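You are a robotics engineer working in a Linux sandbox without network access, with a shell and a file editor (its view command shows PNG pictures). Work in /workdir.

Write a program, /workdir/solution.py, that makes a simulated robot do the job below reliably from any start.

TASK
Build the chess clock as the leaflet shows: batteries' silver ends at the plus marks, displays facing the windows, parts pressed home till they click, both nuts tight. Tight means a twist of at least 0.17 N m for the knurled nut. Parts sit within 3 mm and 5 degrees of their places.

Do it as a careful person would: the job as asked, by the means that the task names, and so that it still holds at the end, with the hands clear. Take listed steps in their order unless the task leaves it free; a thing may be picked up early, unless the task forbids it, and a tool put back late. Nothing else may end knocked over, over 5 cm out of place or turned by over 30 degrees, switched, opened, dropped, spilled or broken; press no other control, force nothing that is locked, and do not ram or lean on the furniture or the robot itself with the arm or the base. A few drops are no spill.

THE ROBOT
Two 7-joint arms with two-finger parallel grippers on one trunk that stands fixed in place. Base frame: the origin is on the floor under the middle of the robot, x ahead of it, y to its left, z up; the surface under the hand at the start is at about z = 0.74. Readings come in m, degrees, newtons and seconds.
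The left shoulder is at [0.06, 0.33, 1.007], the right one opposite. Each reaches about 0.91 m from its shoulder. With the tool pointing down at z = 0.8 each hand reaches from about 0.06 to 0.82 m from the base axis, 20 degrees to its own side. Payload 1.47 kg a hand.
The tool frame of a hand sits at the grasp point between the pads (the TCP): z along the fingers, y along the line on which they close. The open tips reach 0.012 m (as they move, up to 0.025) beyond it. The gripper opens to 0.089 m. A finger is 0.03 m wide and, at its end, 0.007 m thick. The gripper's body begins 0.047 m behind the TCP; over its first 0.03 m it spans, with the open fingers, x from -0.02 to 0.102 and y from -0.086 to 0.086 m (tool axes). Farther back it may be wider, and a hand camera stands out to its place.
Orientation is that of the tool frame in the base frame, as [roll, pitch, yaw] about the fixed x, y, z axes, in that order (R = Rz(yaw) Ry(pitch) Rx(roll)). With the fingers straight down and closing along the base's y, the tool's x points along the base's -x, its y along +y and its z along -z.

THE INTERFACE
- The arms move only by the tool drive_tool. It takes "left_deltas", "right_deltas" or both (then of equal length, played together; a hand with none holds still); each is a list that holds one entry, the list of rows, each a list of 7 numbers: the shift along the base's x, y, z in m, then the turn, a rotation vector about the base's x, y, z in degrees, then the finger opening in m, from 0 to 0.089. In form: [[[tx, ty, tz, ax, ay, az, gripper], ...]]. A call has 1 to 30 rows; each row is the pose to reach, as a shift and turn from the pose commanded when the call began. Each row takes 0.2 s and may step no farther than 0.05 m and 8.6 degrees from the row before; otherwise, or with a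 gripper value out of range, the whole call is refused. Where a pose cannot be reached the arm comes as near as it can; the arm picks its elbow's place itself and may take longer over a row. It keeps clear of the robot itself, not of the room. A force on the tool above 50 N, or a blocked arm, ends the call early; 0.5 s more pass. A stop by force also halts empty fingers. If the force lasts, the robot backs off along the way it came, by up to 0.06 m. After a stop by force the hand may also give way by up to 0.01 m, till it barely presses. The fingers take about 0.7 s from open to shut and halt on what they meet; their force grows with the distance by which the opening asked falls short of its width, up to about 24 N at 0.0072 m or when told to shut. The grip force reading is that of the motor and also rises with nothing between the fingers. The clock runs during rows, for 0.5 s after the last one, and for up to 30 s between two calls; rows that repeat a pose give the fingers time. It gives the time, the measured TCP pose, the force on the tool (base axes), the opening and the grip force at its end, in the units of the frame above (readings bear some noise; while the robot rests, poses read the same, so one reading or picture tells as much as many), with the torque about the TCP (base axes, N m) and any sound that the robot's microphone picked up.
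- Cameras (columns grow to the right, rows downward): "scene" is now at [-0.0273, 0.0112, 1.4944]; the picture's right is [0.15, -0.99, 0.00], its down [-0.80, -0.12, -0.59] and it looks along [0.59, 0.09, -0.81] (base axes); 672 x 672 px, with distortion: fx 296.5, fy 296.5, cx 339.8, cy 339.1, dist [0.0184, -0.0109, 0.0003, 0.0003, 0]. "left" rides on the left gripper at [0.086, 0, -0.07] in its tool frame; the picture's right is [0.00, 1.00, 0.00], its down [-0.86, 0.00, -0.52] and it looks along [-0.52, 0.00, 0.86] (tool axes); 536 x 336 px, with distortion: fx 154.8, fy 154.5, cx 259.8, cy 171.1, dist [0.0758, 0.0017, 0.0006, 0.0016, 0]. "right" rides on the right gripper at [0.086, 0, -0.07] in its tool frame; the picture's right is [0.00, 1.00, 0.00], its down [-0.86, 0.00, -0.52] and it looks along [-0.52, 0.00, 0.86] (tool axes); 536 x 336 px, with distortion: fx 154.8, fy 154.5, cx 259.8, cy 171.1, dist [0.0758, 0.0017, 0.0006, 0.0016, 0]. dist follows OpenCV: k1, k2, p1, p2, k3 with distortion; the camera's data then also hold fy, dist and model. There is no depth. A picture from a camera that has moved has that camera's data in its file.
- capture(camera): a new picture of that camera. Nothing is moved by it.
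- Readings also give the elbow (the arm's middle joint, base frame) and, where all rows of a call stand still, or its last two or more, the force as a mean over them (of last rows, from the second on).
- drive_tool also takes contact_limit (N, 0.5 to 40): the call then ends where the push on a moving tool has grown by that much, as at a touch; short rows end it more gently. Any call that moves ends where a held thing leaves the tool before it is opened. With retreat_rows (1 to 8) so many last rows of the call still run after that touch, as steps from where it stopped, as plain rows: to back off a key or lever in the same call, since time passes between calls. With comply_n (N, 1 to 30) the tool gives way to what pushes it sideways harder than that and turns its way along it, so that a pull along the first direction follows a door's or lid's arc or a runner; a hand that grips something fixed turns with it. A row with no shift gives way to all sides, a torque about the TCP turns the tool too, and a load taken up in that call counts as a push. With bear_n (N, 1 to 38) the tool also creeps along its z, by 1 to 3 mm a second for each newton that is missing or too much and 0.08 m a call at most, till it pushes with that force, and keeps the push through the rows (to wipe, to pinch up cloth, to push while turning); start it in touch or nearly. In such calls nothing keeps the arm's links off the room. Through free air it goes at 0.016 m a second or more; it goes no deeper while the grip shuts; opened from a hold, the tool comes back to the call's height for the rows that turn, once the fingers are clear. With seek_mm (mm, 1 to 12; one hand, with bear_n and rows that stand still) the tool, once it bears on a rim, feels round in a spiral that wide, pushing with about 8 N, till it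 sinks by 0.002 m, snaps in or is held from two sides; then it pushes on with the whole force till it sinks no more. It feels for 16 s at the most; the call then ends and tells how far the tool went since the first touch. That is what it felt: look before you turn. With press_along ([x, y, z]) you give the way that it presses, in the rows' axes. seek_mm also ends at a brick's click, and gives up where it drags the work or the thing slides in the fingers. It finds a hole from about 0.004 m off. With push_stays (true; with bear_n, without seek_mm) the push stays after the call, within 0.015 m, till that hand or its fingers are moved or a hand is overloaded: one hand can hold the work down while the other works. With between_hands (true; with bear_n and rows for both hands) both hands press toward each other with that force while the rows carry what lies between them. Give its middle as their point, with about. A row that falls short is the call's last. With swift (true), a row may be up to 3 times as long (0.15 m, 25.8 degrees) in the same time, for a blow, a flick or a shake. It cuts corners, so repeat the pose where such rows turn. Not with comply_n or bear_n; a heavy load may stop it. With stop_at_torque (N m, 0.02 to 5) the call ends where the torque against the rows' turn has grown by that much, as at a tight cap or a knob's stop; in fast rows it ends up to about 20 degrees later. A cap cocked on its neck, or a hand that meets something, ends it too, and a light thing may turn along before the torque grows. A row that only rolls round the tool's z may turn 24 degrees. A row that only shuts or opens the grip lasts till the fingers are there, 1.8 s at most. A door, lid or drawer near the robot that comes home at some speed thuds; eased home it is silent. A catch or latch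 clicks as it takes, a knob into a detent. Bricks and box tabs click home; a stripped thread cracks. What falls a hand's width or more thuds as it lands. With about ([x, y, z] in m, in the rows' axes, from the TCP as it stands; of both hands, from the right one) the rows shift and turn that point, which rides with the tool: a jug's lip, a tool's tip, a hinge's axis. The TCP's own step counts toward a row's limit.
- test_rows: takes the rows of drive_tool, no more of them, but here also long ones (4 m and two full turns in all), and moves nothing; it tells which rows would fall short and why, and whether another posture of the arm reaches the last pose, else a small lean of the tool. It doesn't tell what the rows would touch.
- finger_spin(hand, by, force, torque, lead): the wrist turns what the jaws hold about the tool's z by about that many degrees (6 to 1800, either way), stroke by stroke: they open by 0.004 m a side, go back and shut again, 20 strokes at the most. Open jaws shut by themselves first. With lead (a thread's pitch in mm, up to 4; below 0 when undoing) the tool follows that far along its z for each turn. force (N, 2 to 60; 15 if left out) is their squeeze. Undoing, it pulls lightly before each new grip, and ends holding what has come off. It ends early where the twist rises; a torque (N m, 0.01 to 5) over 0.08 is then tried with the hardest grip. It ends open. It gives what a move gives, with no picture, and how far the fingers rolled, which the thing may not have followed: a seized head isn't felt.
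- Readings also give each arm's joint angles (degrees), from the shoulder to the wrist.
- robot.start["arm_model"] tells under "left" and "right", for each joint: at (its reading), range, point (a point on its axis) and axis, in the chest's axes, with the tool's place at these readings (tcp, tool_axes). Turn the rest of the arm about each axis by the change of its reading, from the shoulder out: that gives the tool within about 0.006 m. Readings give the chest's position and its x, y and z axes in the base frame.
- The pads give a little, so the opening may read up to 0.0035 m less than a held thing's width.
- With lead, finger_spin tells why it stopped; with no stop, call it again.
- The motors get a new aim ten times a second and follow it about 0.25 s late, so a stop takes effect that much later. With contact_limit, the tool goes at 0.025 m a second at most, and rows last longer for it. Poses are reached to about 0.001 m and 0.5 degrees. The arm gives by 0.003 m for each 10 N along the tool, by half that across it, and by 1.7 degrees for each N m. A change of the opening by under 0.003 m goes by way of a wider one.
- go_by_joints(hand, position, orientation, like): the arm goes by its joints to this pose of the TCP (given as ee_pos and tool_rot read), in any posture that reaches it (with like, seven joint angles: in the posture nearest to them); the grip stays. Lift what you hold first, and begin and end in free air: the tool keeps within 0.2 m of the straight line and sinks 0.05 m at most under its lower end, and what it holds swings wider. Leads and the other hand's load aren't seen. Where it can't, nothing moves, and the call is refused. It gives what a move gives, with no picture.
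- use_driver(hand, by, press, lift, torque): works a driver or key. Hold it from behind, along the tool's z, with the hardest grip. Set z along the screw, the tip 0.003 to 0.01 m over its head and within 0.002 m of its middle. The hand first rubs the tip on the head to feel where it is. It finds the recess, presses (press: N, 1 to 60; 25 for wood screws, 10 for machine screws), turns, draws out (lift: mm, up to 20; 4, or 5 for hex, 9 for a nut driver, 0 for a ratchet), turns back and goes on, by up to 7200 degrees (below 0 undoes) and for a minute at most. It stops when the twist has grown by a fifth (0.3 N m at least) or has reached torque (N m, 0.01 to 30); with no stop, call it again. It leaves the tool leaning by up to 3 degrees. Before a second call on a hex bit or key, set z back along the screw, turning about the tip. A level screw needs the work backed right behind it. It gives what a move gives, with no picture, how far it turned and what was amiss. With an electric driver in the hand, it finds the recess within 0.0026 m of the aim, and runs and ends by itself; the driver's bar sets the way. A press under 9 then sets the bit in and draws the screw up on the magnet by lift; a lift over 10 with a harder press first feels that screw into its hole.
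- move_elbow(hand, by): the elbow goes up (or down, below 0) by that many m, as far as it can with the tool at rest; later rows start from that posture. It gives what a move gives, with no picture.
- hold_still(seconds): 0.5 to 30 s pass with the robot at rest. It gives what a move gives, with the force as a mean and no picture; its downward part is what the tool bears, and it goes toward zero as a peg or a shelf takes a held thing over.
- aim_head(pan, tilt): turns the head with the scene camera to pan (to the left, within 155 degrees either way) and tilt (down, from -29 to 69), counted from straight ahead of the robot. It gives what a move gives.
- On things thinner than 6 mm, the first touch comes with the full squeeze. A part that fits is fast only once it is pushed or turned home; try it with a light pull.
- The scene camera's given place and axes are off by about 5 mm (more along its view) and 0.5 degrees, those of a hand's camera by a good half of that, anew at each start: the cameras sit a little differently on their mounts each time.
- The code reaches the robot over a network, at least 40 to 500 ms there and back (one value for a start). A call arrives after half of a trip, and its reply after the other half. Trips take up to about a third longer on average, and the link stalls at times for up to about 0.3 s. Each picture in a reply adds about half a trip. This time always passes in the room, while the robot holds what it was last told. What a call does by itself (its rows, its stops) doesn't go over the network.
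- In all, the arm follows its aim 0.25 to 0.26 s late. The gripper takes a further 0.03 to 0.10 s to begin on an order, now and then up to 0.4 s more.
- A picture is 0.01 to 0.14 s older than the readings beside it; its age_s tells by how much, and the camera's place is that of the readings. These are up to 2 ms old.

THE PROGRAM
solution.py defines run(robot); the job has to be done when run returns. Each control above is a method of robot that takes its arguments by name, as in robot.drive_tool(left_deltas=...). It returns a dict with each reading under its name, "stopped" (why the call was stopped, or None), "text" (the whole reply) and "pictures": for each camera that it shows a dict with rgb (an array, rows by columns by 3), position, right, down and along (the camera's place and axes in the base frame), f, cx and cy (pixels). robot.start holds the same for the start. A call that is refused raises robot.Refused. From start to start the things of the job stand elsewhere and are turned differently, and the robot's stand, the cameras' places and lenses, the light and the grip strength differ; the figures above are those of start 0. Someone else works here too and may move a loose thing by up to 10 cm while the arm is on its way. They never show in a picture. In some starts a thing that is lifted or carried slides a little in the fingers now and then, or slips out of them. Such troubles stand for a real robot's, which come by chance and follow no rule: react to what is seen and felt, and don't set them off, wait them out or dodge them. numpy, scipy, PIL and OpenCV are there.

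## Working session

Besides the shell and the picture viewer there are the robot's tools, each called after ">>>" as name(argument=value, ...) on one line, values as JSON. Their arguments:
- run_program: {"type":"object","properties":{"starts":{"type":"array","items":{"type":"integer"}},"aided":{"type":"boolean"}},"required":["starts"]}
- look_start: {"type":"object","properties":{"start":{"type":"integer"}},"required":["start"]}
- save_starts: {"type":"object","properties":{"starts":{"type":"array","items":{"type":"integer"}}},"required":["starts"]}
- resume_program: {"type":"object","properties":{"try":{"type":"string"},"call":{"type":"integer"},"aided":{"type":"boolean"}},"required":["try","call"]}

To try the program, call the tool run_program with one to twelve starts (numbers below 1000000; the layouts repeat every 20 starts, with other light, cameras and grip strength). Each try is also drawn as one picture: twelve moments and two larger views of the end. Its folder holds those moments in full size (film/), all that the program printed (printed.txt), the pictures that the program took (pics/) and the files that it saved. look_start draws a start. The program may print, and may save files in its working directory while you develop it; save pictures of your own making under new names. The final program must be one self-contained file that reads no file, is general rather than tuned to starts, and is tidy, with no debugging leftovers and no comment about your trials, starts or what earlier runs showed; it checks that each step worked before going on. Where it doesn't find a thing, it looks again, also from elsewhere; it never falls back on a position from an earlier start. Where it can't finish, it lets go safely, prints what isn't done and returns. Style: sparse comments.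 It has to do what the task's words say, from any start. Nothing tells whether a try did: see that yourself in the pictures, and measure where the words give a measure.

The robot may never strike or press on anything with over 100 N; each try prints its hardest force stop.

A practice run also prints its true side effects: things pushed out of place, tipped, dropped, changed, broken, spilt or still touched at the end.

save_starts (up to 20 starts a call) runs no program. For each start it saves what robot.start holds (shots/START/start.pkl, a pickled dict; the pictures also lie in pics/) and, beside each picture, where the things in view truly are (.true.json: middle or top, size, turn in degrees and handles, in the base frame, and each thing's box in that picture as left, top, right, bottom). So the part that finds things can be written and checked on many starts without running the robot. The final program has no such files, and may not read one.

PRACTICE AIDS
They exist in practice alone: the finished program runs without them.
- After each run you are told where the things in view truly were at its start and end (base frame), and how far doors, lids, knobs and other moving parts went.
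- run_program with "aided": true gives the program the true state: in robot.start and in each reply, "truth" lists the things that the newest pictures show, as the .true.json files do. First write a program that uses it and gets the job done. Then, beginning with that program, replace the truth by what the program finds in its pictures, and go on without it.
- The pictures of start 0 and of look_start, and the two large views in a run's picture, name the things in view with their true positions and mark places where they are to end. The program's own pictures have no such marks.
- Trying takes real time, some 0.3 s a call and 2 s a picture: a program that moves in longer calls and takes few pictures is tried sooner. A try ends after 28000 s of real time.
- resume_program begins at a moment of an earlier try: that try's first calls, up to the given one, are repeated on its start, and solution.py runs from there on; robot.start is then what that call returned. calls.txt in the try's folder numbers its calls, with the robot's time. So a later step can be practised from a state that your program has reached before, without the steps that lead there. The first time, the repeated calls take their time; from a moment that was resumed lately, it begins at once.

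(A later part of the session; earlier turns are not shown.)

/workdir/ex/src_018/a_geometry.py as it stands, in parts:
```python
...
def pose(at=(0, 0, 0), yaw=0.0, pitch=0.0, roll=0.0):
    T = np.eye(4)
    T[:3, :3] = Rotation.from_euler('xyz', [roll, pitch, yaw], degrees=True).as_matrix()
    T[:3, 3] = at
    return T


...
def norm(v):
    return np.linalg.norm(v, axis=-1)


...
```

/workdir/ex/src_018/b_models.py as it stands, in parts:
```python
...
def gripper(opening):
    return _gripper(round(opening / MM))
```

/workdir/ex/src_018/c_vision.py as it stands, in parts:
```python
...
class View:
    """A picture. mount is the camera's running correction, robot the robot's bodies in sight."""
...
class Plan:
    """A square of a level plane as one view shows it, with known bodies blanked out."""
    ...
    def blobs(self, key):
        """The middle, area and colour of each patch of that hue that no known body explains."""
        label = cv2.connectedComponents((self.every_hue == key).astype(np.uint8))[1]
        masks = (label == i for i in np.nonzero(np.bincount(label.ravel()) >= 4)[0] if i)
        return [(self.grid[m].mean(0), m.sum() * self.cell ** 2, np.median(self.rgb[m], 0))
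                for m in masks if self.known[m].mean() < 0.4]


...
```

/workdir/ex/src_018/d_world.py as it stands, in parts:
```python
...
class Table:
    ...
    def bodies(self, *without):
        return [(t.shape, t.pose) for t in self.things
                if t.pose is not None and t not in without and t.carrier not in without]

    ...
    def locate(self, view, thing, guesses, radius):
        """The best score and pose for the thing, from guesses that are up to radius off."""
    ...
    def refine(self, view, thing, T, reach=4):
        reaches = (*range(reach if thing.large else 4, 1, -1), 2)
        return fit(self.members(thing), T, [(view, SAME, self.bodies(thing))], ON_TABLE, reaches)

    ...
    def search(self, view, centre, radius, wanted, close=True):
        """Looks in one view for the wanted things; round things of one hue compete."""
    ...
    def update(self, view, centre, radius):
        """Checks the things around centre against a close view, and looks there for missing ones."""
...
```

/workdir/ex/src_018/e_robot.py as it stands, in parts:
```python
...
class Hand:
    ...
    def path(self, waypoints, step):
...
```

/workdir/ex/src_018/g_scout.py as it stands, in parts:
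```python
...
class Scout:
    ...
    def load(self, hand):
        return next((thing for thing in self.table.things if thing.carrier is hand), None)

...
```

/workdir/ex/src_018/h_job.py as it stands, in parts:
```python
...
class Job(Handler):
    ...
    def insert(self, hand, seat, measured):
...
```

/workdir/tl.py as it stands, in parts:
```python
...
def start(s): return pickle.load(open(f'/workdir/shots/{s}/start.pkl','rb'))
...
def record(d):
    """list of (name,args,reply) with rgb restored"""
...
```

```bash
cd /workdir && ./ev 018 20 21 22 28 33 34 35 36 37 38 43 44
```

```text
== 20
[80] TROUBLE buzzer it has left the fingers
[110] FOUND buzzer [0.413 0.145 0.748] 0 
[200] TROUBLE battery it is not between the fingers
[204] TROUBLE battery it is not where it was
[207] FOUND battery [0.402 0.506 0.747] 0 
[218] TROUBLE battery it has left the fingers
[231] FOUND battery [0.426 0.471 0.747] 0 
== 21
[177] TROUBLE display it is not where it was
[182] FOUND display [ 0.842 -0.296 0.761] 0 
[182] PLAN display inf  RELAY
Stopped at the display: neither hand can get at it. Not fitted: display, display, long panel, window panel, sh
== 22
[154] TROUBLE battery it is not where it was
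[327] TROUBLE short panel something is in its way
[356] PLAN top panel 3.97 RELAY
[370] SETDOWN top panel [ 0.587 -0.230 0.740] 0.0 1.917
[403] PLAN nut 1.0 RELAY
[414] SETDOWN nut [ 0.467 -0.182 0.740] 0.0 1.016e-05
== 28
[138] TROUBLE timer it has left the fingers
[168] FOUND timer [ 0.561 -0.198 0.748 ] 84 
[180] HANDOVER timer 
[191] taken 0.016
[271] FOUND display [ 0.838 -0.269 0.762] 0 
[271] PLAN display inf  RELAY
Stopped at the display: neither hand can get at it. Not fitted: display, display, long panel, window panel, sh
== 33
== 34
[92] SETDOWN buzzer [ 0.366 -0.192 0.739] 0.0 2.565
[155] TROUBLE battery it is not between the fingers
[159] TROUBLE battery it is not where it was
[305] TROUBLE short panel it has left the fingers
[317] FOUND short panel [0.545 0.226 0.757] 90 
[327] HANDOVER short panel 
[334] taken 0.004
== 35
[93] SETDOWN buzzer [ 0.380 -0.194 0.740] 0.0 2.574
[94] TROUBLE buzzer it has left the fingers
[122] FOUND buzzer [ 0.406 -0.083 0.748] 180 
[148] SETDOWN buzzer [ 0.380 -0.202 0.740] 178.409 36.000
[165] FOUND buzzer [ 0.379 -0.203 0.748] 180 
[176] TROUBLE buzzer it has left the fingers
[237] FOUND buzzer [ 0.279 -0.243 0.747] 90 
[263] HANDOVER buzzer 
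[271] taken 0.014
[319] TROUBLE timer it has left the fingers
[352] FOUND timer [ 0.385 -0.008 0.747 ] 180 
[366] HANDOVER timer 
[374] taken 0.016
[440] TROUBLE battery it has left the fingers
[456] FOUND battery [ 0.512 -0.092 0.764] 2 
[467] TROUBLE battery the fingers did not close on it
[482] FOUND battery [ 0.511 -0.092 0.764 ] 2 
[496] TROUBLE battery it has left the fingers
[512] FOUND battery [ 0.511 -0.092 0.764] 1 
[523] TROUBLE battery the fingers did not close on it
[559] FOUND battery [ 0.511 -0.093 0.764] 2 
== 36
[135] TROUBLE battery it is not between the fingers
[139] TROUBLE battery it is not where it was
== 37
[68] TROUBLE buzzer it is not between the fingers
[72] TROUBLE buzzer it is not where it was
[75] FOUND buzzer [ 0.488 -0.206 0.748] 0 
[96] SETDOWN buzzer [ 0.417 -0.202 0.739] 0.0 2.603
== 38
[197] TROUBLE display it did not enter
[236] SETDOWN display [0.390 0.372 0.740] 0.0 1.135
[253] FOUND display [0.387 0.391 0.743] 90 
[266] HANDOVER display 
[275] taken 0.007
[309] TROUBLE display it did not click home
[321] FOUND display [ 0.439 -0.132 0.770] 5 
[329] TROUBLE display the fingers did not close on it
[341] FOUND display [ 0.438 -0.132 0.770] 2 
== 43
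[116] SETDOWN buzzer [ 0.367 -0.190 0.739] 0.0 2.563
[203] TROUBLE battery it is not where it was
[217] TROUBLE battery it has moved in the fingers
[247] FOUND display [ 0.875 -0.085 0.761] 0 
[247] PLAN display inf  RELAY
Stopped at the display: neither hand can get at it. Not fitted: display, display, long panel, window panel, sh
== 44
[87] TROUBLE buzzer it did not enter
[99] SETDOWN buzzer [ 0.367 -0.212 0.739] 0.0 2.555
[115] FOUND buzzer [ 0.361 -0.211 0.748] 0 
[196] TROUBLE battery it is not where it was
[425] TROUBLE nut it is not between the fingers
[429] TROUBLE nut it is not where it was
```

```bash
cd /workdir && ls keep/018/018_start43/pics | grep scene; cat ex/t_nudge.py; cat ex/lay.py; grep "option stand" keep/018/018_start43/log.txt | head -20
```

```text
000_scene.json
000_scene.png
011_scene.json
011_scene.png
056_scene.json
056_scene.png
058_scene.json
058_scene.png
287_scene.json
287_scene.png
import sys,time;sys.path[:0]=['/workdir','/workdir/ex']
import lay;from lay import *
import shows as S
def scene(r,s,m,tagname):
    job=layout(s);tb=job.table;G,out=S.shows(f'keep/{r}/{r}_start{s}',True)
    n,tag,v,b,o,names=[x for x in out if x[0]==m and (tagname is None or x[1]==tagname)][0]
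    nm={id(k.shape):n for n,k in G['KINDS'].items()}
    tb.things=[Thing(nm[id(sh)],None,T) for sh,T in o+b];tb.board=job.board=tb.things[0]
    return job,tb.things[-1],v
if __name__=='__main__':
  for r,s,m,step in [('017',0,107,0),('017',0,172,0),('017',5,175,2),('017',1,149,5)]:
    job,th,v=scene(r,s,m,'fell');name,at,yaw=STEPS[step];seat=pose(np.array(at)*MM,yaw);B=job.board.pose
    for it in range(5):
        p=Planner(job.table,th);t0=time.time();g=p.rescue(job.hands,th.pose,job.seats(th,seat));t1=time.time()
        eff=p.cost(g.hand,th.pose@g.tool,g.opening,0) if g.hand else np.inf
        print(s,m,th.name,'at',carry(inv(B),th.middle)*1000,'rescue',round(g.cost,1),'effort',round(eff,1),'t',round(t1-t0))
        if eff<9:break
        c=min(p.shoves(job.hands,th.pose),key=first,default=[np.inf]*4);print('   shove',round(c[0],1),np.isfinite(c[0]) and (carry(inv(B),c[2][:3,3])*1000,c[3]*1000),'t',round(time.time()-t1))
        if not np.isfinite(c[0]):break
        th.place=shift(*c[3])@th.place;th.tried=[c[2]]
"""offline layouts from truth"""
import sys,io,contextlib,json,glob,pickle,os;sys.path[:0]=['/workdir','/workdir/ex']
import numpy as np,tl
exec(tl.src());np.set_printoptions(precision=2,suppress=True,linewidth=200)
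class R: pass
def layout(s):
    r=R();r.start=tl.start(s);job=Job(r);tb=job.table
    v=View(r.start['pictures']['scene'],np.zeros(6),[(gripper(h.read('width')),h.pose) for h in job.hands])
    tr=[]
    for f in glob.glob(f'/workdir/shots/{s}/pics/*.true.json'):
        d=json.load(open(f))
        for t in d.get('things',d):
            if not any(t['centre']==u['centre'] for u in tr):tr.append(t)
    def P(t,z=None):return pose([*t['centre'][:2],t['foot_top_z'][0] if z is None else z],t['yaw'])
    def by(n):return [t for t in tr if n in t['name']]
    def th(n):return [t for t in tb.things if t.name==n]
    w,l=by('window')[0],by('long panel')[0];T=P(w,.74)
    if (inv(T)@P(l))[1,3]<0:T=T@pose(yaw=180)
    th('rack')[0].place=T
    d=by('display');th('stand')[0].place=pose([*np.mean([x['centre'][:2] for x in d],0),.74],d[0]['yaw']) if len(d)==2 else None
    for n,m in [('top panel','top panel'),('timer','timer'),('buzzer','buzzer'),('battery','battery'),('nut','nut')]:
        for a,b in zip(th(n),by(m)):a.place=P(b)
    for a,b in zip(th('white button')+th('black button'),by('large')):a.place=P(b)
    for a,b in zip(th('red button')+th('yellow button'),by('small')):a.place=P(b)
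    with contextlib.redirect_stdout(io.StringIO()):
        tb.search(v,[.55,0],.66,[tb.board],close=False)
        if tb.board.place is None:return None
        x,y=tb.board.pose[:2,3];tb.board.place=pose([.485+round((x-.485)/.05)*.05,round(y/.05)*.05,.74])
        d=f'/workdir/keep/009/009_start{s}'
        if os.path.exists(d):v=tl.views(globals(),tl.record(d),'scene',np.zeros(6))[0]
        tb.chart(v)
    job.view=v
    return job
if __name__=='__main__':
    import time
    for s in map(int,sys.argv[1:]):
        job=layout(s)
        if job is None:print(s,'no board');continue
        tb=job.table;out=[];t0=time.time()
        for name,at,yaw in STEPS:
            t=next(t for t in tb.things if t.name==name and t.carrier is not tb.board);seat=pose(np.array(at)*MM,yaw)
            if t.pose is not None:
                for seat in [seat]+[seat@pose(yaw=180)]*(name=='battery'):
                    pl=Planner(tb,t);seats=job.seats(t,seat);g=pl.best(job.hands,t.pose,seats,**dict(leans=(0,)) if name=='nut' else {})
                    if g.hand is None:out.append(f'{name[:5]}:inf');continue
                    pc=pl.placing(g.hand,g.held,g.width,seats)[0];ask=np.degrees(np.arcsin(abs(g.tool[2,1])))
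                    if g.cost>(5.5 if name=='battery' else 6.5) or ask>1:out.append(f'{name[:5]}:{g.cost:.0f}(p{pc:.0f} l{tilt_of(g.held@DOWN):.0f} a{ask:.0f})')
            t.put(tb.board,seat)
        print(s,tb.board.pose[:2,3],f'{time.time()-t0:.0f}s',' '.join(out),flush=True)
[44]   option stand 0.63 0.95 [0.348 0.228]
[44]   option stand 0.63 0.52 [0.382 0.395]
[44]   option stand 0.63 0.47 [ 0.563 -0.151]
[44]   option stand 0.64 0.6 [ 0.843 -0.034]
[44]   option stand 0.64 0.59 [1.013 0.05 ]
[47]   option stand 0.74 0.19 [ 0.798 -0.033]
[70]   option stand 0.61 0.19 [ 0.804 -0.049]
[81]   option stand 0.74 0.25 [ 0.798 -0.033]
[247]   option stand 0.62 0.96 [0.348 0.228]
[247]   option stand 0.64 0.6 [ 0.843 -0.034]
[247]   option stand 0.64 0.66 [1.013 0.05 ]
```

View /workdir/keep/018/018_start43/pics/058_scene.png

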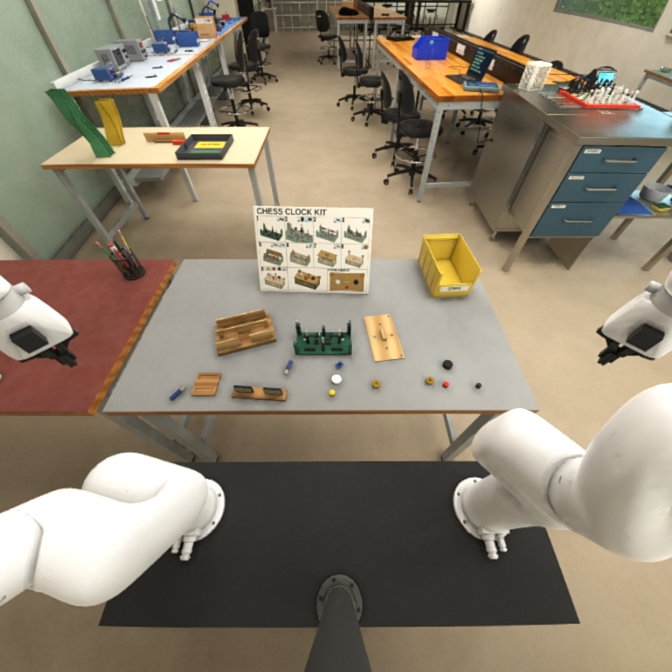

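```bash
cd /workdir && for d in keep/018/* keep/017/*; do echo "== $d"; grep "^\[4[0-9]\] *option \(stand\|rack\|top\|tray\)" $d/log.txt | awk '{print $1,$3,$4,$5,$6,$7,$8,$9,$10}' | head -30 | tr -s ' ' | tr '\n' ';' | sed 's/\[4[0-9]\]//g' | cut -c1-700; echo; done 2>/dev/null | head -30; cat tl.py
```

```text
== keep/018/018_start20
 rack 0.71 0.41 [ 0.55 -0.175] ; rack 0.8 0.69 [0.584 0.407] ; rack 0.69 0.51 [ 0.923 -0.413] ; stand 0.65 0.93 [0.322 0.288] ; stand 0.64 0.49 [ 0.55 -0.175] ; stand 0.66 0.64 [0.77 0.015] ; stand 0.64 0.67 [0.931 0.106] ; top panel 0.92 0.91 [ 0.55 -0.175] ; top panel 0.69 0.47 [0.584 0.407] ; top panel 0.61 0.3 [0.77 0.015] ; top panel 0.6 0.56 [0.785 0.175] ; tray 0.97 0.94 [0.336 0.449] ;

== keep/018/018_start21
 rack 0.79 0.71 [0.525 0.151] ; rack 0.71 0.49 [ 0.547 -0.534] ; rack 0.67 0.48 [ 0.903 -0.584] ; stand 0.64 0.95 [0.241 0.02 ] ; stand 0.62 0.75 [0.334 0.25 ] ; stand 0.64 0.95 [0.351 0.114] ; stand 0.64 0.42 [ 0.547 -0.534] ; stand 0.65 0.59 [ 0.742 -0.256] ; stand 0.63 0.54 [ 0.908 -0.207] ; top panel 0.74 0.52 [0.334 0.25 ] ; top panel 0.72 0.51 [0.525 0.151] ; top panel 0.93 0.86 [ 0.547 -0.534] ; top panel 0.59 0.27 [ 0.742 -0.256] ; top panel 0.65 0.49 [ 0.903 -0.584] ;

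== keep/018/018_start22
 rack 0.79 0.61 [0.739 0.287] ; rack 0.72 0.42 [ 0.797 -0.186] ; rack 0.68 0.53 [ 1.048 -0.466] ; rack 0.7 0.54 [0.935 0.022] ; rack 0.74 0.75 [0.937 0.184] ; stand 0.68 0.65 [0.469 0.152] ; stand 0.64 0.49 [ 0.797 -0.186] ; stand 0.66 0.64 [0.935 0.022] ; stand 0.62 0.86 [0.937 0.184] ; stand 0.67 0.58 [1.109 0.118] ; top panel 0.74 0.55 [0.739 0.287] ; top panel 0.93 0.93 [ 0.797 -0.186] ; top panel 0.88 0.94 [0.935 0.022] ; top panel 0.7 0.45 [0.937 0.184] ;

== keep/018/018_start28
 rack 0.81 0.66 [0.597 0.208] ; rack 0.73 0.46 [ 0.578 -0.331] ; rack 0.67 0.5 [ 0.967 -0.557] ; stand 0.64 0.8 [0.343 0.096] ; stand 0.61 0.55 [0.388 0.327] ; stand 0.64 0.53 [ 0.578 -0.331] ; stand 0.66 0.56 [ 0.805 -0.226] ; stand 0.65 0.57 [ 0.964 -0.163] ; top panel 0.69 0.56 [0.388 0.327] ; top panel 0.74 0.76 [0.597 0.208] ; top panel 0.92 0.83 [ 0.578 -0.331] ; top panel 0.6 0.36 [ 0.805 -0.226] ; top panel 0.58 0.37 [ 0.811 -0.067] ;

== keep/018/018_start33
 rack 0.77 0.68 [0.747 0.315] ; rack 0.71 0.51 [ 0.772 -0.11 ] ; rack 0.67 0.51 [ 1.047 -0.465] ; rack 0.7 0.51 [ 0.935 -0.023] ; rack 0.6 0.8 [0.958 0.137] ; stand 0.66 0.7 [0.482 0.152] ; stand 0.65 0.51 [ 0.772 -0.11 ] ; stand 0.67 0.62 [ 0.935 -0.023] ; stand 0.66 0.6 [1.121 0.06 ] ; top panel 0.7 0.7 [0.747 0.315] ; top panel 0.93 0.84 [ 0.772 -0.11 ]; top panel 0.91 0.87 [ 0.935 -0.023] ; tray 0.97 0.76 [0.486 0.4 ] ;

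== keep/018/018_start34
 rack 0.78 0.67 [0.583 0.261] ; rack 0.71 0.29 [ 0.657 -0.192] ; rack 0.69 0.42 [ 0.827 -0.155] ; stand 0.62 0.55 [0.382 0.346] ; stand 0.62 0.53 [0.386 0.137] ; stand 0.65 0.53 [ 0.657 -0.192] ; stand 0.66 0.63 [ 0.827 -0.155] ; stand 0.64 0.62 [ 0.984 -0.08 ] ; top panel 0.71 0.62 [0.382 0.346] ; top panel 0.71 0.61 [0.583 0.261] ; top panel 0.93 1.0 [ 0.657 -0.192] ; top panel 0.91 1.0 [ 0.827 -0.155] ; top panel 0.61 0.37 [0.822 0.005] ; tray 0.99 0.94 [0.386 0.34 ] ;

== keep/018/018_start35
 rack 0.81 0.62 [0.498 0.194] ; rack 0.72 0.64 [ 0.606 -0.201] ; rack 0.66 0.49 [ 0.916 -0.559] ; rack 0.72 0.64 [ 0.783 -0.262] ; stand 0.64 0.8 [0.241 0.04 ] ; stand 0.64 0.45 [0.332 0.298] ; stand 0.64 0.47 [0.34 0.12] ; stand 0.64 0.47 [ 0.606 -0.201] ; stand 0.65 0.59 [ 0.783 -0.262] ; stand 0.64 0.3 [ 0.782 -0.103] ; stand 0.65 0.57 [ 0.937 -0.201] ; top panel 0.75 0.53 [0.332 0.298] ; top panel 0.74 0.52 [0.498 0.194] ; top panel 0.94 0.71 [ 0.606 -0.201] ; top panel 0.9 0.71 [ 0.783 -0.262] ; top panel 0.89 0.72 [ 0.782 -0.103] ; tray 0.99 0.88 [0.336 0.278] ;

== keep/018/018_start36
 rack 0.79 0.47 [0.623 0.316] ; rack 0.7 0.31 [ 0.635 -0.183] ; rack 0.66 0.56 [ 0.825 -0.044] ; rack 0.68 0.49 [ 1.019 -0.466] ; stand 0.63 0.76 [0.434 0.398] ; stand 0.66 0.69 [0.461 0.179] ; stand 0.63 0.43 [ 0.635 -0.183] ; stand 0.66 0.57 [ 0.825 -0.044] ; stand 0.64 0.55 [0.984 0.044] ; top panel 0.71 0.52 [0.434 0.398] ; top panel 0.71 0.5 [0.623 0.316] ; top panel 0.91 0.96 [ 0.635 -0.183] ; top panel 0.8 0.96 [ 0.825 -0.044] ; top panel 0.6 0.43 [0.825 0.116] ; tray 0.98 0.64 [0.436 0.4 ] ;

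== keep/018/018_start37
 rack 0.8 0.7 [0.627 0.173] ; rack 0.73 0.28 [ 0.66 -0.445] ; rack 0.66 0.5 [ 1.011 -0.556] ; stand 0.63 0.49 [0.432 0.298] ; stand 0.67 0.6 [0.455 0.095] ; stand 0.68 0.53 [ 0.66 -0.445] ; stand 0.66 0.59 [ 0.901 -0.11 ] ; stand 0.65 0.58 [ 1.062 -0.025] ; top panel 0.74 0.76 [0.432 0.298] ; top panel 0.74 0.7 [0.627 0.173] ; top panel 0.94 0.96 [ 0.66 -0.445] ; top panel 0.62 0.38 [ 1.011 -0.556] ; top panel 0.63 0.35 [ 0.901 -0.11 ]; top panel 0.6 0.37 [0.889 0.05 ] ;

== keep/018/018_start38
 rack 0.73 0.47 [ 0.374 -0.304] ; rack 0.8 0.61 [0.652 0.163] ; rack 0.67 0.48 [ 0.953 -0.584] ; stand 0.64 0.43 [ 0.374 -0.304] ; stand 0.65 0.66 [0.416 0.097] ; stand 0.66 0.63 [ 0.844 -0.233] ; stand 0.64 0.63 [ 1.007 -0.171] ; top panel 0.94 0.89 [ 0.374 -0.304] ; top panel 0.74 0.69 [0.652 0.163] ; top panel 0.66 0.55 [ 0.953 -0.584] ; top panel 0.61 0.14 [ 0.844 -0.233] ; top panel 0.59 0.31 [ 0.848 -0.074] ; tray 0.98 0.95 [0.387 0.244] ;

import pickle,json,cv2,numpy as np,glob,os
def ray(p,u,v):
    K=np.array([[p['f'],0,p['cx']],[0,p['fy'],p['cy']],[0,0,1.]])
    xy=cv2.undistortPointsIter(np.array([[[u,v]]],float),K,np.array(p['dist'],float),None,None,(3,50,1e-9))[0,0]
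    d=xy[0]*np.array(p['right'])+xy[1]*np.array(p['down'])+np.array(p['along'])
    return d/np.linalg.norm(d)
def atz(p,u,v,z):
    d=ray(p,u,v);o=np.array(p['position']);return o+d*(z-o[2])/d[2]
def tri(obs):
    A=np.zeros((3,3));b=np.zeros(3)
    for p,u,v in obs:
        d=ray(p,u,v);M=np.eye(3)-np.outer(d,d);A+=M;b+=M@np.array(p['position'])
    return np.linalg.solve(A,b)
def proj(p,P):
    P=np.asarray(P,float)-np.array(p['position'])
    z=P@np.array(p['along']);x=P@np.array(p['right'])/z;y=P@np.array(p['down'])/z
    k1,k2,p1,p2,k3=p['dist'];r2=x*x+y*y;k=1+k1*r2+k2*r2*r2
    return np.stack([(x*k+2*p1*x*y+p2*(r2+2*x*x))*p['f']+p['cx'],(y*k+p1*(r2+2*y*y)+2*p2*x*y)*p['fy']+p['cy']],-1)
def load(f):
    f=f.replace('.png','');p=json.load(open(f+'.json'));p['rgb']=cv2.imread(f+'.png')[:,:,::-1].copy()
    for k in ('position','right','down','along','dist'):p[k]=np.array(p[k],float)
    return p
def start(s): return pickle.load(open(f'/workdir/shots/{s}/start.pkl','rb'))
def warp(p,o,ex,ey,w,h,res):
    I,J=np.meshgrid(np.arange(int(h/res))*res,np.arange(int(w/res))*res,indexing='ij')
    uv=proj(p,np.array(o)+J[...,None]*np.array(ex)+I[...,None]*np.array(ey)).astype('f')
    return cv2.remap(p['rgb'],uv[...,0],uv[...,1],cv2.INTER_CUBIC)
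def save(n,im): cv2.imwrite('/workdir/v/'+n+'.png',im[:,:,::-1] if im.ndim==3 else im)
def grid(ims,n):
    h=max(i.shape[0] for i in ims);w=max(i.shape[1] for i in ims)
    ims=[np.pad(i,((0,h-i.shape[0]),(0,w-i.shape[1]),(0,0))) for i in ims]
    ims=ims+[np.zeros_like(ims[0])]*(-len(ims)%n)
    return np.vstack([np.hstack(ims[k:k+n]) for k in range(0,len(ims),n)])
def record(d):
    """list of (name,args,reply) with rgb restored"""
    out=[];f=open(d+'/record.pkl','rb')
    try:
        while True: out.append(pickle.load(f))
    except EOFError: pass
    for c in('left','right','scene'):
        fs=sorted(glob.glob(f'{d}/pics/*_{c}.png'),key=lambda s:int(os.path.basename(s).split('_')[0]))
        ps=[o['pictures'][c] for n,a,o in out if c in o['pictures']]
        if len(fs)!=len(ps): print('PIC COUNT',c,len(fs),len(ps))
        for p,x in zip(ps,fs): p['rgb']=cv2.imread(x)[:,:,::-1].copy()
    return out
def src(*names):
    return ''.join(open(f).read() for f in sorted(glob.glob('/workdir/src/*.py')) if not names or os.path.basename(f)[0] in names[0])
def overlay(G,view,bodies,others=(),k=3,crop=True,pad=14,reach=2):
    pts,g,off,w=G['find_edges'](view,bodies,others,reach)
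    im=cv2.resize(np.clip(view.image*(150/view.grey),0,255),None,fx=k,fy=k,interpolation=cv2.INTER_CUBIC)
    im=(255*(np.clip(im,0,255)/255)**.75).astype(np.uint8)
    uv=view.pixels(pts) if len(pts) else np.zeros((0,2))
    for (u,v),o,ww in zip(uv,off,w):
        c=(0,255,0) if abs(o)<.8 and ww>.15 else (255,0,255)
        cv2.circle(im,(int(round((u+.5)*k-.5)),int(round((v+.5)*k-.5))),0 if k<5 else 1,c,-1)
    if crop:
        uv=view.pixels(np.concatenate([G['carry'](T,s.corners) for s,T in bodies]))
        lo=np.clip(uv.min(0)-pad,0,np.array(view.image.shape[1::-1])-10).astype(int)*k;hi=np.maximum(uv.max(0)+pad,10).astype(int)*k
        im=im[lo[1]:hi[1],lo[0]:hi[0]]
    return im
def views(G,rec,cam,mount):
    out=[];o=dict(rec[0][2])
    for n,a,o1 in rec[1:]:
        o.update(o1)
        if cam in o['pictures']:
            rob=[(G['gripper'](o[h+'_width']),G['pose'](o[h+'_ee_pos'],*o[h+'_tool_rot'][::-1])) for h in('left','right')]
            out.append(G['View'](o['pictures'][cam],mount,rob))
    return out
```

```bash
cd /workdir && ls ex | tr '\n' ' '; grep -n -A12 "def tint_suits" -r ex/src_017 keep/017/*/solution.py 2>/dev/null | head -30; ls keep/017/017_start5 keep/018/018_start20; ls keep/*| head -120 | tr '\n' ' '
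```

```text
ba0.py ba1.pkl ba1.py ba1_a.pkl ba1_b.pkl base.py bat.pkl dims.py drift.py ed.py fallen1.pkl fallen5.pkl fell.pkl fell.py jj.py join lay.py meas.pkl mk.py pv.py reach.py replay.py res0.py seeks.py shows.py slides.py src_014 src_016 src_017 src_018 t_buz.py t_buz2.py t_cal.py t_cal2.py t_chart.py t_col.py t_dims.py t_ev.py t_fell.py t_fing.py t_flip.py t_meas.py t_nudge.py t_orient.py t_orient2.py t_orient3.py t_orient4.py t_plan.py t_plus.py t_res.py t_res2.py t_resc.py t_scene.py t_snap.py t_surv.py t_tint.py t_v.py t_white.py tab.py tint.pkl top.py tq.py two vis0.py x_drop.py x_settle.py ex/src_017/d_world.py:288:def tint_suits(thing, rgb):
ex/src_017/d_world.py-289-    """Tells yellow plastic from brass."""
ex/src_017/d_world.py-290-    yellowness = rgb[1] / rgb[0] - 0.25 * rgb[2] / rgb[0]
ex/src_017/d_world.py-291-    return {'yellow button': yellowness > 0.72, 'nut': yellowness < 0.76}.get(thing.name, True)
ex/src_017/d_world.py-292-
ex/src_017/d_world.py-293-
--
keep/017/017_start0/solution.py:846:def tint_suits(thing, rgb):
keep/017/017_start0/solution.py-847-    """Tells yellow plastic from brass."""
keep/017/017_start0/solution.py-848-    yellowness = rgb[1] / rgb[0] - 0.25 * rgb[2] / rgb[0]
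keep/017/017_start0/solution.py-849-    return {'yellow button': yellowness > 0.72, 'nut': yellowness < 0.76}.get(thing.name, True)
keep/017/017_start0/solution.py-850-
keep/017/017_start0/solution.py-851-
keep/017/017_start0/solution.py-852-# ---------------------------------------------------------------- the robot
keep/017/017_start0/solution.py-853-
keep/017/017_start0/solution.py-854-ARM_SPAN, WRIST_BACK, WRIST_ASIDE = 0.636, 0.247, 0.076
keep/017/017_start0/solution.py-855-
keep/017/017_start0/solution.py-856-
keep/017/017_start0/solution.py-857-class Rig:
keep/017/017_start0/solution.py-858-    """The robot and its latest readings."""
--
keep/017/017_start1/solution.py:846:def tint_suits(thing, rgb):
keep/017/017_start1/solution.py-847-    """Tells yellow plastic from brass."""
keep/017/017_start1/solution.py-848-    yellowness = rgb[1] / rgb[0] - 0.25 * rgb[2] / rgb[0]
keep/017/017_start1/solution.py-849-    return {'yellow button': yellowness > 0.72, 'nut': yellowness < 0.76}.get(thing.name, True)
keep/017/017_start1/solution.py-850-
keep/017/017_start1/solution.py-851-
keep/017/017_start1/solution.py-852-# ---------------------------------------------------------------- the robot
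keep/017/017_start1/solution.py-853-
keep/017/017_start1/solution.py-854-ARM_SPAN, WRIST_BACK, WRIST_ASIDE = 0.636, 0.247, 0.076
keep/017/017_start5:
calls.txt
film
film.png
log.txt
pics
printed.txt
record.pkl
shows.pkl
solution.py

keep/018/018_start20:
calls.txt
film
film.png
log.txt
pics
printed.txt
record.pkl
shows.pkl
solution.py
keep/004: 000_left.json 000_left.png 000_right.json 000_right.png 000_scene.json 000_scene.png 004_left.json 004_left.png 006_left.json 006_left.png 008_left.json 008_left.png 011_left.json 011_left.png 013_left.json 013_left.png 015_left.json 015_left.png 018_left.json 018_left.png 020_left.json 020_left.png 022_left.json 022_left.png 025_left.json 025_left.png 027_left.json 027_left.png 029_left.json 029_left.png 032_left.json 032_left.png 034_left.json 034_left.png 036_left.json 036_left.png 039_left.json 039_left.png 041_left.json 041_left.png 043_left.json 043_left.png 046_left.json 046_left.png 048_left.json 048_left.png 050_left.json 050_left.png 053_left.json 053_left.png 055_left.json 055_left.png 057_left.json 057_left.png 060_left.json 060_left.png 062_left.json 062_left.png 064_left.json 064_left.png 067_left.json 067_left.png 069_left.json 069_left.png  keep/005a: 000_left.json 000_left.png 000_right.json 000_right.png 000_scene.json 000_scene.png 007_left.json 007_left.png 010_left.json 010_left.png 012_left.json 012_left.png 015_left.json 015_left.png 021_left.json 021_left.png 023_left.json 023_left.png 026_left.json 026_left.png 028_left.json 028_left.png 034_left.json 034_left.png 037_left.json 037_left.png 039_left.json 039_left.png 045_left.json 045_left.png 048_left.json 048_left.png 050_left.json 050_left.png 056_left.json 056_left.png 059_left.json 059_left.png 061_left.json 061_left.png 064_left.json 064_left.png 066_left.json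 066_left.png 069_left.json 069_left.png 075_left.json 075_left.png 077_left.json 077_left.png 080_left.json 080_left.png 082_left.json 
```

```bash
cd /workdir && diff ex/src_017/d_world.py src/d_world.py; cat ex/t_scene.py; cat ex/shows.py
```

```text
51a52
>     tried holds the tool poses in which the hand could not get at it.
56c57
<         self.large = self.shape.radius > 0.06
---
>         self.large, self.symmetry = self.shape.radius > 0.06, self.kind.symmetry
58c59,60
<         self.last_seen, self.fallen, self.haunts, self.misses = None, False, [], 0
---
>         self.last_seen, self.fallen, self.haunts, self.tried = None, False, [], []
>         self.misses = self.regrasps = 0
74c76
<         self.last_seen, self.fallen = self.middle, fallen
---
>         self.last_seen, self.fallen, self.symmetry = self.middle, fallen, self.kind.symmetry
78c80
<         """Its place and, for a round thing that has fallen, the like-looking one that is upside down."""
---
>         """Its place and, for a button or nut that has fallen, the like-looking one that is upside down."""
80c82
<         return [self.place] + [flipped] * (self.fallen and not self.kind.symmetry)
---
>         return [self.place] + [flipped] * (self.fallen and self.name.endswith(('button', 'nut')))
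132c134
<     def orient(self, view, thing):
---
>     def orient(self, view, thing, margin=0.0):
136,138c138,144
<         cell = 0.7 * norm(thing.middle - view.eye) / view.lens[0, 0]
<         plan = Plan(view, carry(thing.pose, pivot), 1.6 * thing.shape.radius, cell, self.bodies(thing, thing.carrier or thing))
<         lead = plan.prefers(self.members(thing, thing.pose), self.members(thing, thing.pose @ half_turn))
---
>         if thing.name == 'battery':
>             lead = silveriness(view, thing.pose) - silveriness(view, thing.pose @ half_turn)
>         else:
>             cell = 0.7 * norm(thing.middle - view.eye) / view.lens[0, 0]
>             others = self.bodies(thing, thing.carrier or thing)
>             plan = Plan(view, carry(thing.pose, pivot), 1.6 * thing.shape.radius, cell, others)
>             lead = plan.prefers(self.members(thing, thing.pose), self.members(thing, thing.pose @ half_turn))
140c146
<         if lead < 0:
---
>         if lead < -margin:
164c170
<         """Looks in one view for the wanted things."""
---
>         """Looks in one view for the wanted things; round things of one hue compete."""
165a172
>         rivals = [t for t in self.things for w in wanted if t.kind.hue == w.kind.hue and not t.symmetry + w.symmetry]
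167c174
<         for thing in {t.name: t for t in wanted}.values():
---
>         for thing in map(Thing, sorted({t.name for t in wanted + rivals})):
170c177
<                 if 0.25 < area / (size[1] * size[2]) < 4 and tint_suits(thing, rgb) and (not close or self.inland(spot) > 0.008):
---
>                 if 0.25 < area / (size[1] * size[2]) < 4 and (not close or self.inland(spot) > 0.008):
180c187,190
<             if thing and (score > 0.68 or not close) and all(norm(spot - s) > 0.012 for s in taken):
---
>             if close and score < 0.68 or any(norm(spot - s) < 0.012 for s in taken):
>                 continue
>             taken.append(spot)
>             if thing:
186d195
<                 taken.append(spot)
288,291c297,303
< def tint_suits(thing, rgb):
<     """Tells yellow plastic from brass."""
<     yellowness = rgb[1] / rgb[0] - 0.25 * rgb[2] / rgb[0]
<     return {'yellow button': yellowness > 0.72, 'nut': yellowness < 0.76}.get(thing.name, True)
---
> def silveriness(view, T):
>     """How well the top of a battery's silver end fits at this pose: warmer than the table, but less so than wood."""
>     points = lattice(np.arange(14.5, 23), [-13, 13, -3, -1, 1, 3], [14]) * MM
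>     red, _, blue = np.log(np.abs(view.colours(view.pixels(carry(T, points)))) + 4).T
>     warmth = (red - blue).reshape(-1, 6)
>     warmth = warmth[:, 2:] - warmth[:, :2].min(1, keepdims=True)
>     return np.clip(np.minimum(warmth, 0.42 - warmth), -0.05, 0.15).mean()
import sys,time;sys.path[:0]=['/workdir']
import tl,json,io,contextlib
exec(''.join(open(f'/workdir/src/{n}.py').read() for n in('a_geometry','b_models','c_vision','d_world')))
ims=[]
for s in range(20):
    d=tl.start(s);rob=[(gripper(.089),pose(d[h+'_ee_pos'])@DOWN) for h in('left','right')]
    v=View(d['pictures']['scene'],np.zeros(6),rob);T=Table();t0=time.time();T.chart(v)
    o=io.StringIO()
    with contextlib.redirect_stdout(o):T.search(v,[.55,0],.75)
    sc={l[6:].split(' 0.')[0].split(' 1.')[0]:l.split('[')[0].split()[-1] for l in o.getvalue().splitlines()}
    tr=json.load(open(f'shots/{s}/pics/000_scene.true.json'))['things'];bad=[]
    for t in T.things:
        if t.pose is None:bad.append('MISS '+t.name);continue
        c=[x for x in tr if t.name.split()[-1] in x['name'] and ('panel' not in t.name or t.name==x['name'])]
        if c and 'yellow' not in t.name:
            e=min(norm(t.middle-x['centre']) for x in c)
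            if e>.028:bad.append(f'OFF {t.name} {e:.3f}')
    print(s,round(time.time()-t0,1),T.board.pose[:2,3].round(3),round(yaw_of(T.board.pose)),bad,{k:x for k,x in sc.items() if float(x)<.72})
    im=np.clip(T.plan.rgb*150,0,255).astype(np.uint8);im[T.top==0]//=3
    for t in T.things:
        if t.pose is not None:
            c=(t.middle-T.plan.grid[0,0])/.004;cv2.circle(im,(int(c[1]),int(c[0])),5,(255,0,255))
    ims.append(im[100:310][::-1,::-1])
tl.save('a',tl.grid(ims,4))
"""python3 ex/shows.py RUNDIR tagregex from to [cols] [size]: overlays saved by _show"""
import sys,re,pickle;sys.path[:0]=['/workdir']
import tl,cv2,numpy as np
def shows(d,cur=False):
    G={'__name__':'__main__'};exec(tl.src() if cur else open(d+'/solution.py').read(),G);rec=tl.record(d);f=open(d+'/shows.pkl','rb');out=[]
    B=lambda l:[(G['KINDS'][n].shape,T) for n,T in l]
    try:
        while True:
            n,vn,tag,given,mount,rob,b,o=pickle.load(f)
            v=G['View'](list(rec[vn][2]['pictures'].values())[0],mount,[(G['gripper'](w),T) for w,T in rob]);v.given=given
            out.append((n,tag,v,B(b),B(o),[x[0] for x in b]))
    except EOFError:pass
    return G,out
if __name__=='__main__':
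    a=sys.argv;ims=[];S=int(a[6]) if len(a)>6 else 380
    for d in a[1].split(','):
      G,out=shows(d)
      for n,tag,v,b,o,names in out:
        if re.search(a[2],tag+':'+names[0]) and int(a[3])<=n<=int(a[4]):
            sz=max(tl.overlay(G,v,b,o,k=1).shape[:2]);im=tl.overlay(G,v,b,o,k=max(2,min(8,S//sz)))
            if max(im.shape)>S:im=cv2.resize(im,None,fx=S/max(im.shape),fy=S/max(im.shape),interpolation=cv2.INTER_AREA)
            im=im.copy();cv2.putText(im,f'{n} {tag}',(2,14),0,.5,(255,255,0),1);ims.append(im)
    tl.save('a',tl.grid(ims,int(a[5]) if len(a)>5 else 4))
```

>>> save_starts(starts=[100,101,102,103,104,105,106,107,108,109,110,111,112,113,114,115,116,117,118,119])

```text
shots/100: start.pkl, pics/000_scene.true.json, pics/000_right.true.json, pics/000_left.true.json
shots/101: start.pkl, pics/000_scene.true.json, pics/000_right.true.json, pics/000_left.true.json
shots/102: start.pkl, pics/000_scene.true.json, pics/000_right.true.json, pics/000_left.true.json
shots/103: start.pkl, pics/000_scene.true.json, pics/000_right.true.json, pics/000_left.true.json
shots/104: start.pkl, pics/000_scene.true.json, pics/000_right.true.json, pics/000_left.true.json
shots/105: start.pkl, pics/000_scene.true.json, pics/000_right.true.json, pics/000_left.true.json
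shots/106: start.pkl, pics/000_scene.true.json, pics/000_right.true.json, pics/000_left.true.json
shots/107: start.pkl, pics/000_scene.true.json, pics/000_right.true.json, pics/000_left.true.json
shots/108: start.pkl, pics/000_scene.true.json, pics/000_right.true.json, pics/000_left.true.json
shots/109: start.pkl, pics/000_scene.true.json, pics/000_right.true.json, pics/000_left.true.json
shots/110: start.pkl, pics/000_scene.true.json, pics/000_right.true.json, pics/000_left.true.json
shots/111: start.pkl, pics/000_scene.true.json, pics/000_right.true.json, pics/000_left.true.json
shots/112: start.pkl, pics/000_scene.true.json, pics/000_right.true.json, pics/000_left.true.json
shots/113: start.pkl, pics/000_scene.true.json, pics/000_right.true.json, pics/000_left.true.json
shots/114: start.pkl, pics/000_scene.true.json, pics/000_right.true.json, pics/000_left.true.json
shots/115: start.pkl, pics/000_scene.true.json, pics/000_right.true.json, pics/000_left.true.json
shots/116: start.pkl, pics/000_scene.true.json, pics/000_right.true.json, pics/000_left.true.json
shots/117: start.pkl, pics/000_scene.true.json, pics/000_right.true.json, pics/000_left.true.json
shots/118: start.pkl, pics/000_scene.true.json, pics/000_right.true.json, pics/000_left.true.json
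shots/119: start.pkl, pics/000_scene.true.json, pics/000_right.true.json, pics/000_left.true.json
```

>>> save_starts(starts=[120,121,122,123,124,125,126,127,128,129,130,131,132,133,134,135,136,137,138,139])

```text
shots/120: start.pkl, pics/000_scene.true.json, pics/000_right.true.json, pics/000_left.true.json
shots/121: start.pkl, pics/000_scene.true.json, pics/000_right.true.json, pics/000_left.true.json
shots/122: start.pkl, pics/000_scene.true.json, pics/000_right.true.json, pics/000_left.true.json
shots/123: start.pkl, pics/000_scene.true.json, pics/000_right.true.json, pics/000_left.true.json
shots/124: start.pkl, pics/000_scene.true.json, pics/000_right.true.json, pics/000_left.true.json
shots/125: start.pkl, pics/000_scene.true.json, pics/000_right.true.json, pics/000_left.true.json
shots/126: start.pkl, pics/000_scene.true.json, pics/000_right.true.json, pics/000_left.true.json
shots/127: start.pkl, pics/000_scene.true.json, pics/000_right.true.json, pics/000_left.true.json
shots/128: start.pkl, pics/000_scene.true.json, pics/000_right.true.json, pics/000_left.true.json
shots/129: start.pkl, pics/000_scene.true.json, pics/000_right.true.json, pics/000_left.true.json
shots/130: start.pkl, pics/000_scene.true.json, pics/000_right.true.json, pics/000_left.true.json
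shots/131: start.pkl, pics/000_scene.true.json, pics/000_right.true.json, pics/000_left.true.json
shots/132: start.pkl, pics/000_scene.true.json, pics/000_right.true.json, pics/000_left.true.json
shots/133: start.pkl, pics/000_scene.true.json, pics/000_right.true.json, pics/000_left.true.json
shots/134: start.pkl, pics/000_scene.true.json, pics/000_right.true.json, pics/000_left.true.json
shots/135: start.pkl, pics/000_scene.true.json, pics/000_right.true.json, pics/000_left.true.json
shots/136: start.pkl, pics/000_scene.true.json, pics/000_right.true.json, pics/000_left.true.json
shots/137: start.pkl, pics/000_scene.true.json, pics/000_right.true.json, pics/000_left.true.json
shots/138: start.pkl, pics/000_scene.true.json, pics/000_right.true.json, pics/000_left.true.json
shots/139: start.pkl, pics/000_scene.true.json, pics/000_right.true.json, pics/000_left.true.json
```

>>> save_starts(starts=[140,141,142,143,144,145,146,147,148,149,150,151,152,153,154,155,156,157,158,159])

```text
shots/140: start.pkl, pics/000_scene.true.json, pics/000_right.true.json, pics/000_left.true.json
shots/141: start.pkl, pics/000_scene.true.json, pics/000_right.true.json, pics/000_left.true.json
shots/142: start.pkl, pics/000_scene.true.json, pics/000_right.true.json, pics/000_left.true.json
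shots/143: start.pkl, pics/000_scene.true.json, pics/000_right.true.json, pics/000_left.true.json
shots/144: start.pkl, pics/000_scene.true.json, pics/000_right.true.json, pics/000_left.true.json
shots/145: start.pkl, pics/000_scene.true.json, pics/000_right.true.json, pics/000_left.true.json
shots/146: start.pkl, pics/000_scene.true.json, pics/000_right.true.json, pics/000_left.true.json
shots/147: start.pkl, pics/000_scene.true.json, pics/000_right.true.json, pics/000_left.true.json
shots/148: start.pkl, pics/000_scene.true.json, pics/000_right.true.json, pics/000_left.true.json
shots/149: start.pkl, pics/000_scene.true.json, pics/000_right.true.json, pics/000_left.true.json
shots/150: start.pkl, pics/000_scene.true.json, pics/000_right.true.json, pics/000_left.true.json
shots/151: start.pkl, pics/000_scene.true.json, pics/000_right.true.json, pics/000_left.true.json
shots/152: start.pkl, pics/000_scene.true.json, pics/000_right.true.json, pics/000_left.true.json
shots/153: start.pkl, pics/000_scene.true.json, pics/000_right.true.json, pics/000_left.true.json
shots/154: start.pkl, pics/000_scene.true.json, pics/000_right.true.json, pics/000_left.true.json
shots/155: start.pkl, pics/000_scene.true.json, pics/000_right.true.json, pics/000_left.true.json
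shots/156: start.pkl, pics/000_scene.true.json, pics/000_right.true.json, pics/000_left.true.json
shots/157: start.pkl, pics/000_scene.true.json, pics/000_right.true.json, pics/000_left.true.json
shots/158: start.pkl, pics/000_scene.true.json, pics/000_right.true.json, pics/000_left.true.json
shots/159: start.pkl, pics/000_scene.true.json, pics/000_right.true.json, pics/000_left.true.json
```

```bash
cd /workdir && python3 - <<'E'
import json,tl,numpy as np
for s in (3,103,123,143):
    try: d=json.load(open(f'shots/{s}/pics/000_scene.true.json'))
    except Exception as e: print(e); continue
    print(s,tl.start(s)['head pan, tilt'],[(t['name'][:8],t['centre'],t['yaw']) for t in d['things'] if 'display' in t['name'] or 'top' in t['name'] or 'window' in t['name']])
print([t['name'] for t in d['things']])
E
```

```text
3 [1.3, 55.8] [('window p', [0.576, 0.32, 0.769], -72.0), ('top pane', [0.566, -0.152, 0.749], -173.0), ('display ', [0.356, 0.276, 0.762], -95.0), ('display ', [0.349, 0.191, 0.762], -95.0)]
103 [3.3, 47.8] [('window p', [0.576, 0.32, 0.769], -72.0), ('top pane', [0.566, -0.152, 0.749], -173.0), ('display ', [0.356, 0.276, 0.762], -95.0), ('display ', [0.349, 0.191, 0.762], -95.0)]
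123 [2.5, 55.3] [('window p', [0.576, 0.32, 0.769], -72.0), ('top pane', [0.566, -0.152, 0.749], -173.0), ('display ', [0.356, 0.276, 0.762], -95.0), ('display ', [0.349, 0.191, 0.762], -95.0)]
143 [2.2, 54.8] [('window p', [0.576, 0.32, 0.769], -72.0), ('top pane', [0.566, -0.152, 0.749], -173.0), ('display ', [0.356, 0.276, 0.762], -95.0), ('display ', [0.349, 0.191, 0.762], -95.0)]
['window panel', 'long panel', 'short panel', 'short panel', 'top panel', 'timer module', 'buzzer', 'battery', 'display module', 'battery', 'display module', 'knurled nut', 'knurled nut', 'large button', 'large button', 'small button']
```

```bash
cd /workdir && cat > ex/t_coarse.py <<'E'
"""coarse options with features over all scene views"""
import sys,time,io,contextlib,json,glob,pickle,os;sys.path[:0]=['/workdir','/workdir/ex']
import numpy as np,tl,cv2
exec(tl.src());np.set_printoptions(precision=2,suppress=True,linewidth=200)
def truth(s):
    tr=[]
    for k in (0,100,120,140):
      for f in glob.glob(f'/workdir/shots/{s%20+k}/pics/*.true.json'):
        d=json.load(open(f))
        for t in d.get('things',d):
            if not any(np.allclose(t['centre'],u['centre'],atol=.003) for u in tr):tr.append(t)
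    by=lambda n:[np.array(t['centre']) for t in tr if n in t['name']]
    return {'rack':by('window')[0],'stand':np.mean(by('display'),0),'top panel':by('top panel')[0]},tr
def scenes():
    if os.path.exists('/workdir/ex/scenes.pkl'):L=pickle.load(open('/workdir/ex/scenes.pkl','rb'))
    else:
        L=[]
        for d in sorted(glob.glob('/workdir/keep/01[0-9]/0*_start*'))+sorted(glob.glob('/workdir/keep/009/0*_start*')):
            f=open(d+'/record.pkl','rb');o={};fs=sorted(glob.glob(f'{d}/pics/*_scene.png'),key=lambda s:int(os.path.basename(s).split('_')[0]));i=0
            try:
                while True:
                    n,a,o1=pickle.load(f);o.update(o1)
                    if 'scene' in o1['pictures']:
                        p=o1['pictures']['scene'];i+=1
                        if n=='capture':
                            p['rgb']=cv2.imread(fs[i-1])[:,:,::-1].copy()
                            L.append((os.path.basename(d),int(d.split('start')[1].split('_')[0]),p,[(o[h+'_width'],pose(o[h+'_ee_pos'],*o[h+'_tool_rot'][::-1])) for h in('left','right')]));break
            except EOFError:pass
        for s in [*range(20),*range(100,160)]:
            o=tl.start(s);L.append((f'shot{s}',s,o['pictures']['scene'],[(o[h+'_width'],pose(o[h+'_ee_pos'],*o[h+'_tool_rot'][::-1])) for h in('left','right')]))
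        pickle.dump(L,open('/workdir/ex/scenes.pkl','wb'))
    return [(n,s,View(p,np.zeros(6),[(gripper(w),T) for w,T in r])) for n,s,p,r in L]
if __name__=='__main__':
    L=scenes();print(len(L));out=[];seen=set()
    L=[x for x in L if not ((x[0][:4]=='shot',x[1]) in seen or seen.add((x[0][:4]=='shot',x[1])))]
    for n,s,view in L[int(sys.argv[1])::2]:
        tb=Table();tr=truth(s)[0];t0=time.time()
        with contextlib.redirect_stdout(io.StringIO()):tb.search(view,[.55,0],.66,[tb.board],close=False)
        plan=Plan(view,np.array([.55,0,.748]),.66,.004,tb.bodies())
        for thing in [t for t in tb.things if t.name in('rack','stand','top panel','tray')]:
            kind,size=thing.kind,np.sort(thing.shape.high-thing.shape.low)
            for spot,area,rgb in plan.blobs(kind.hue):
                if .25<area/(size[1]*size[2])<4:
                    score,T=tb.locate(view,thing,[pose([*spot[:2],.74],y) for y in range(0,kind.symmetry,12)],.5*thing.shape.radius)
                    if score>.5:
                        r=tb.refine(view,thing,T)
                        out.append(dict(n=n,s=s,name=thing.name,score=score,sup=r.support,cnt=r.count,rgb=rgb,area=area/(size[1]*size[2]),T=T,F=r.pose,spot=spot,err=norm((T[:3,3]-tr.get(thing.name,np.zeros(3)))[:2])))
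        pickle.dump(out,open(f'/workdir/ex/coarse{sys.argv[1]}.pkl','wb'))
E
export OMP_NUM_THREADS=1; python3 -c "
import sys;sys.path.insert(0,'ex');import t_coarse;print(len(t_coarse.scenes()))"; time (python3 ex/t_coarse.py 0 & python3 ex/t_coarse.py 1; wait)
```

```text
156
156
156
real	8m25.685s
user	14m21.622s
sys	0m4.435s
```

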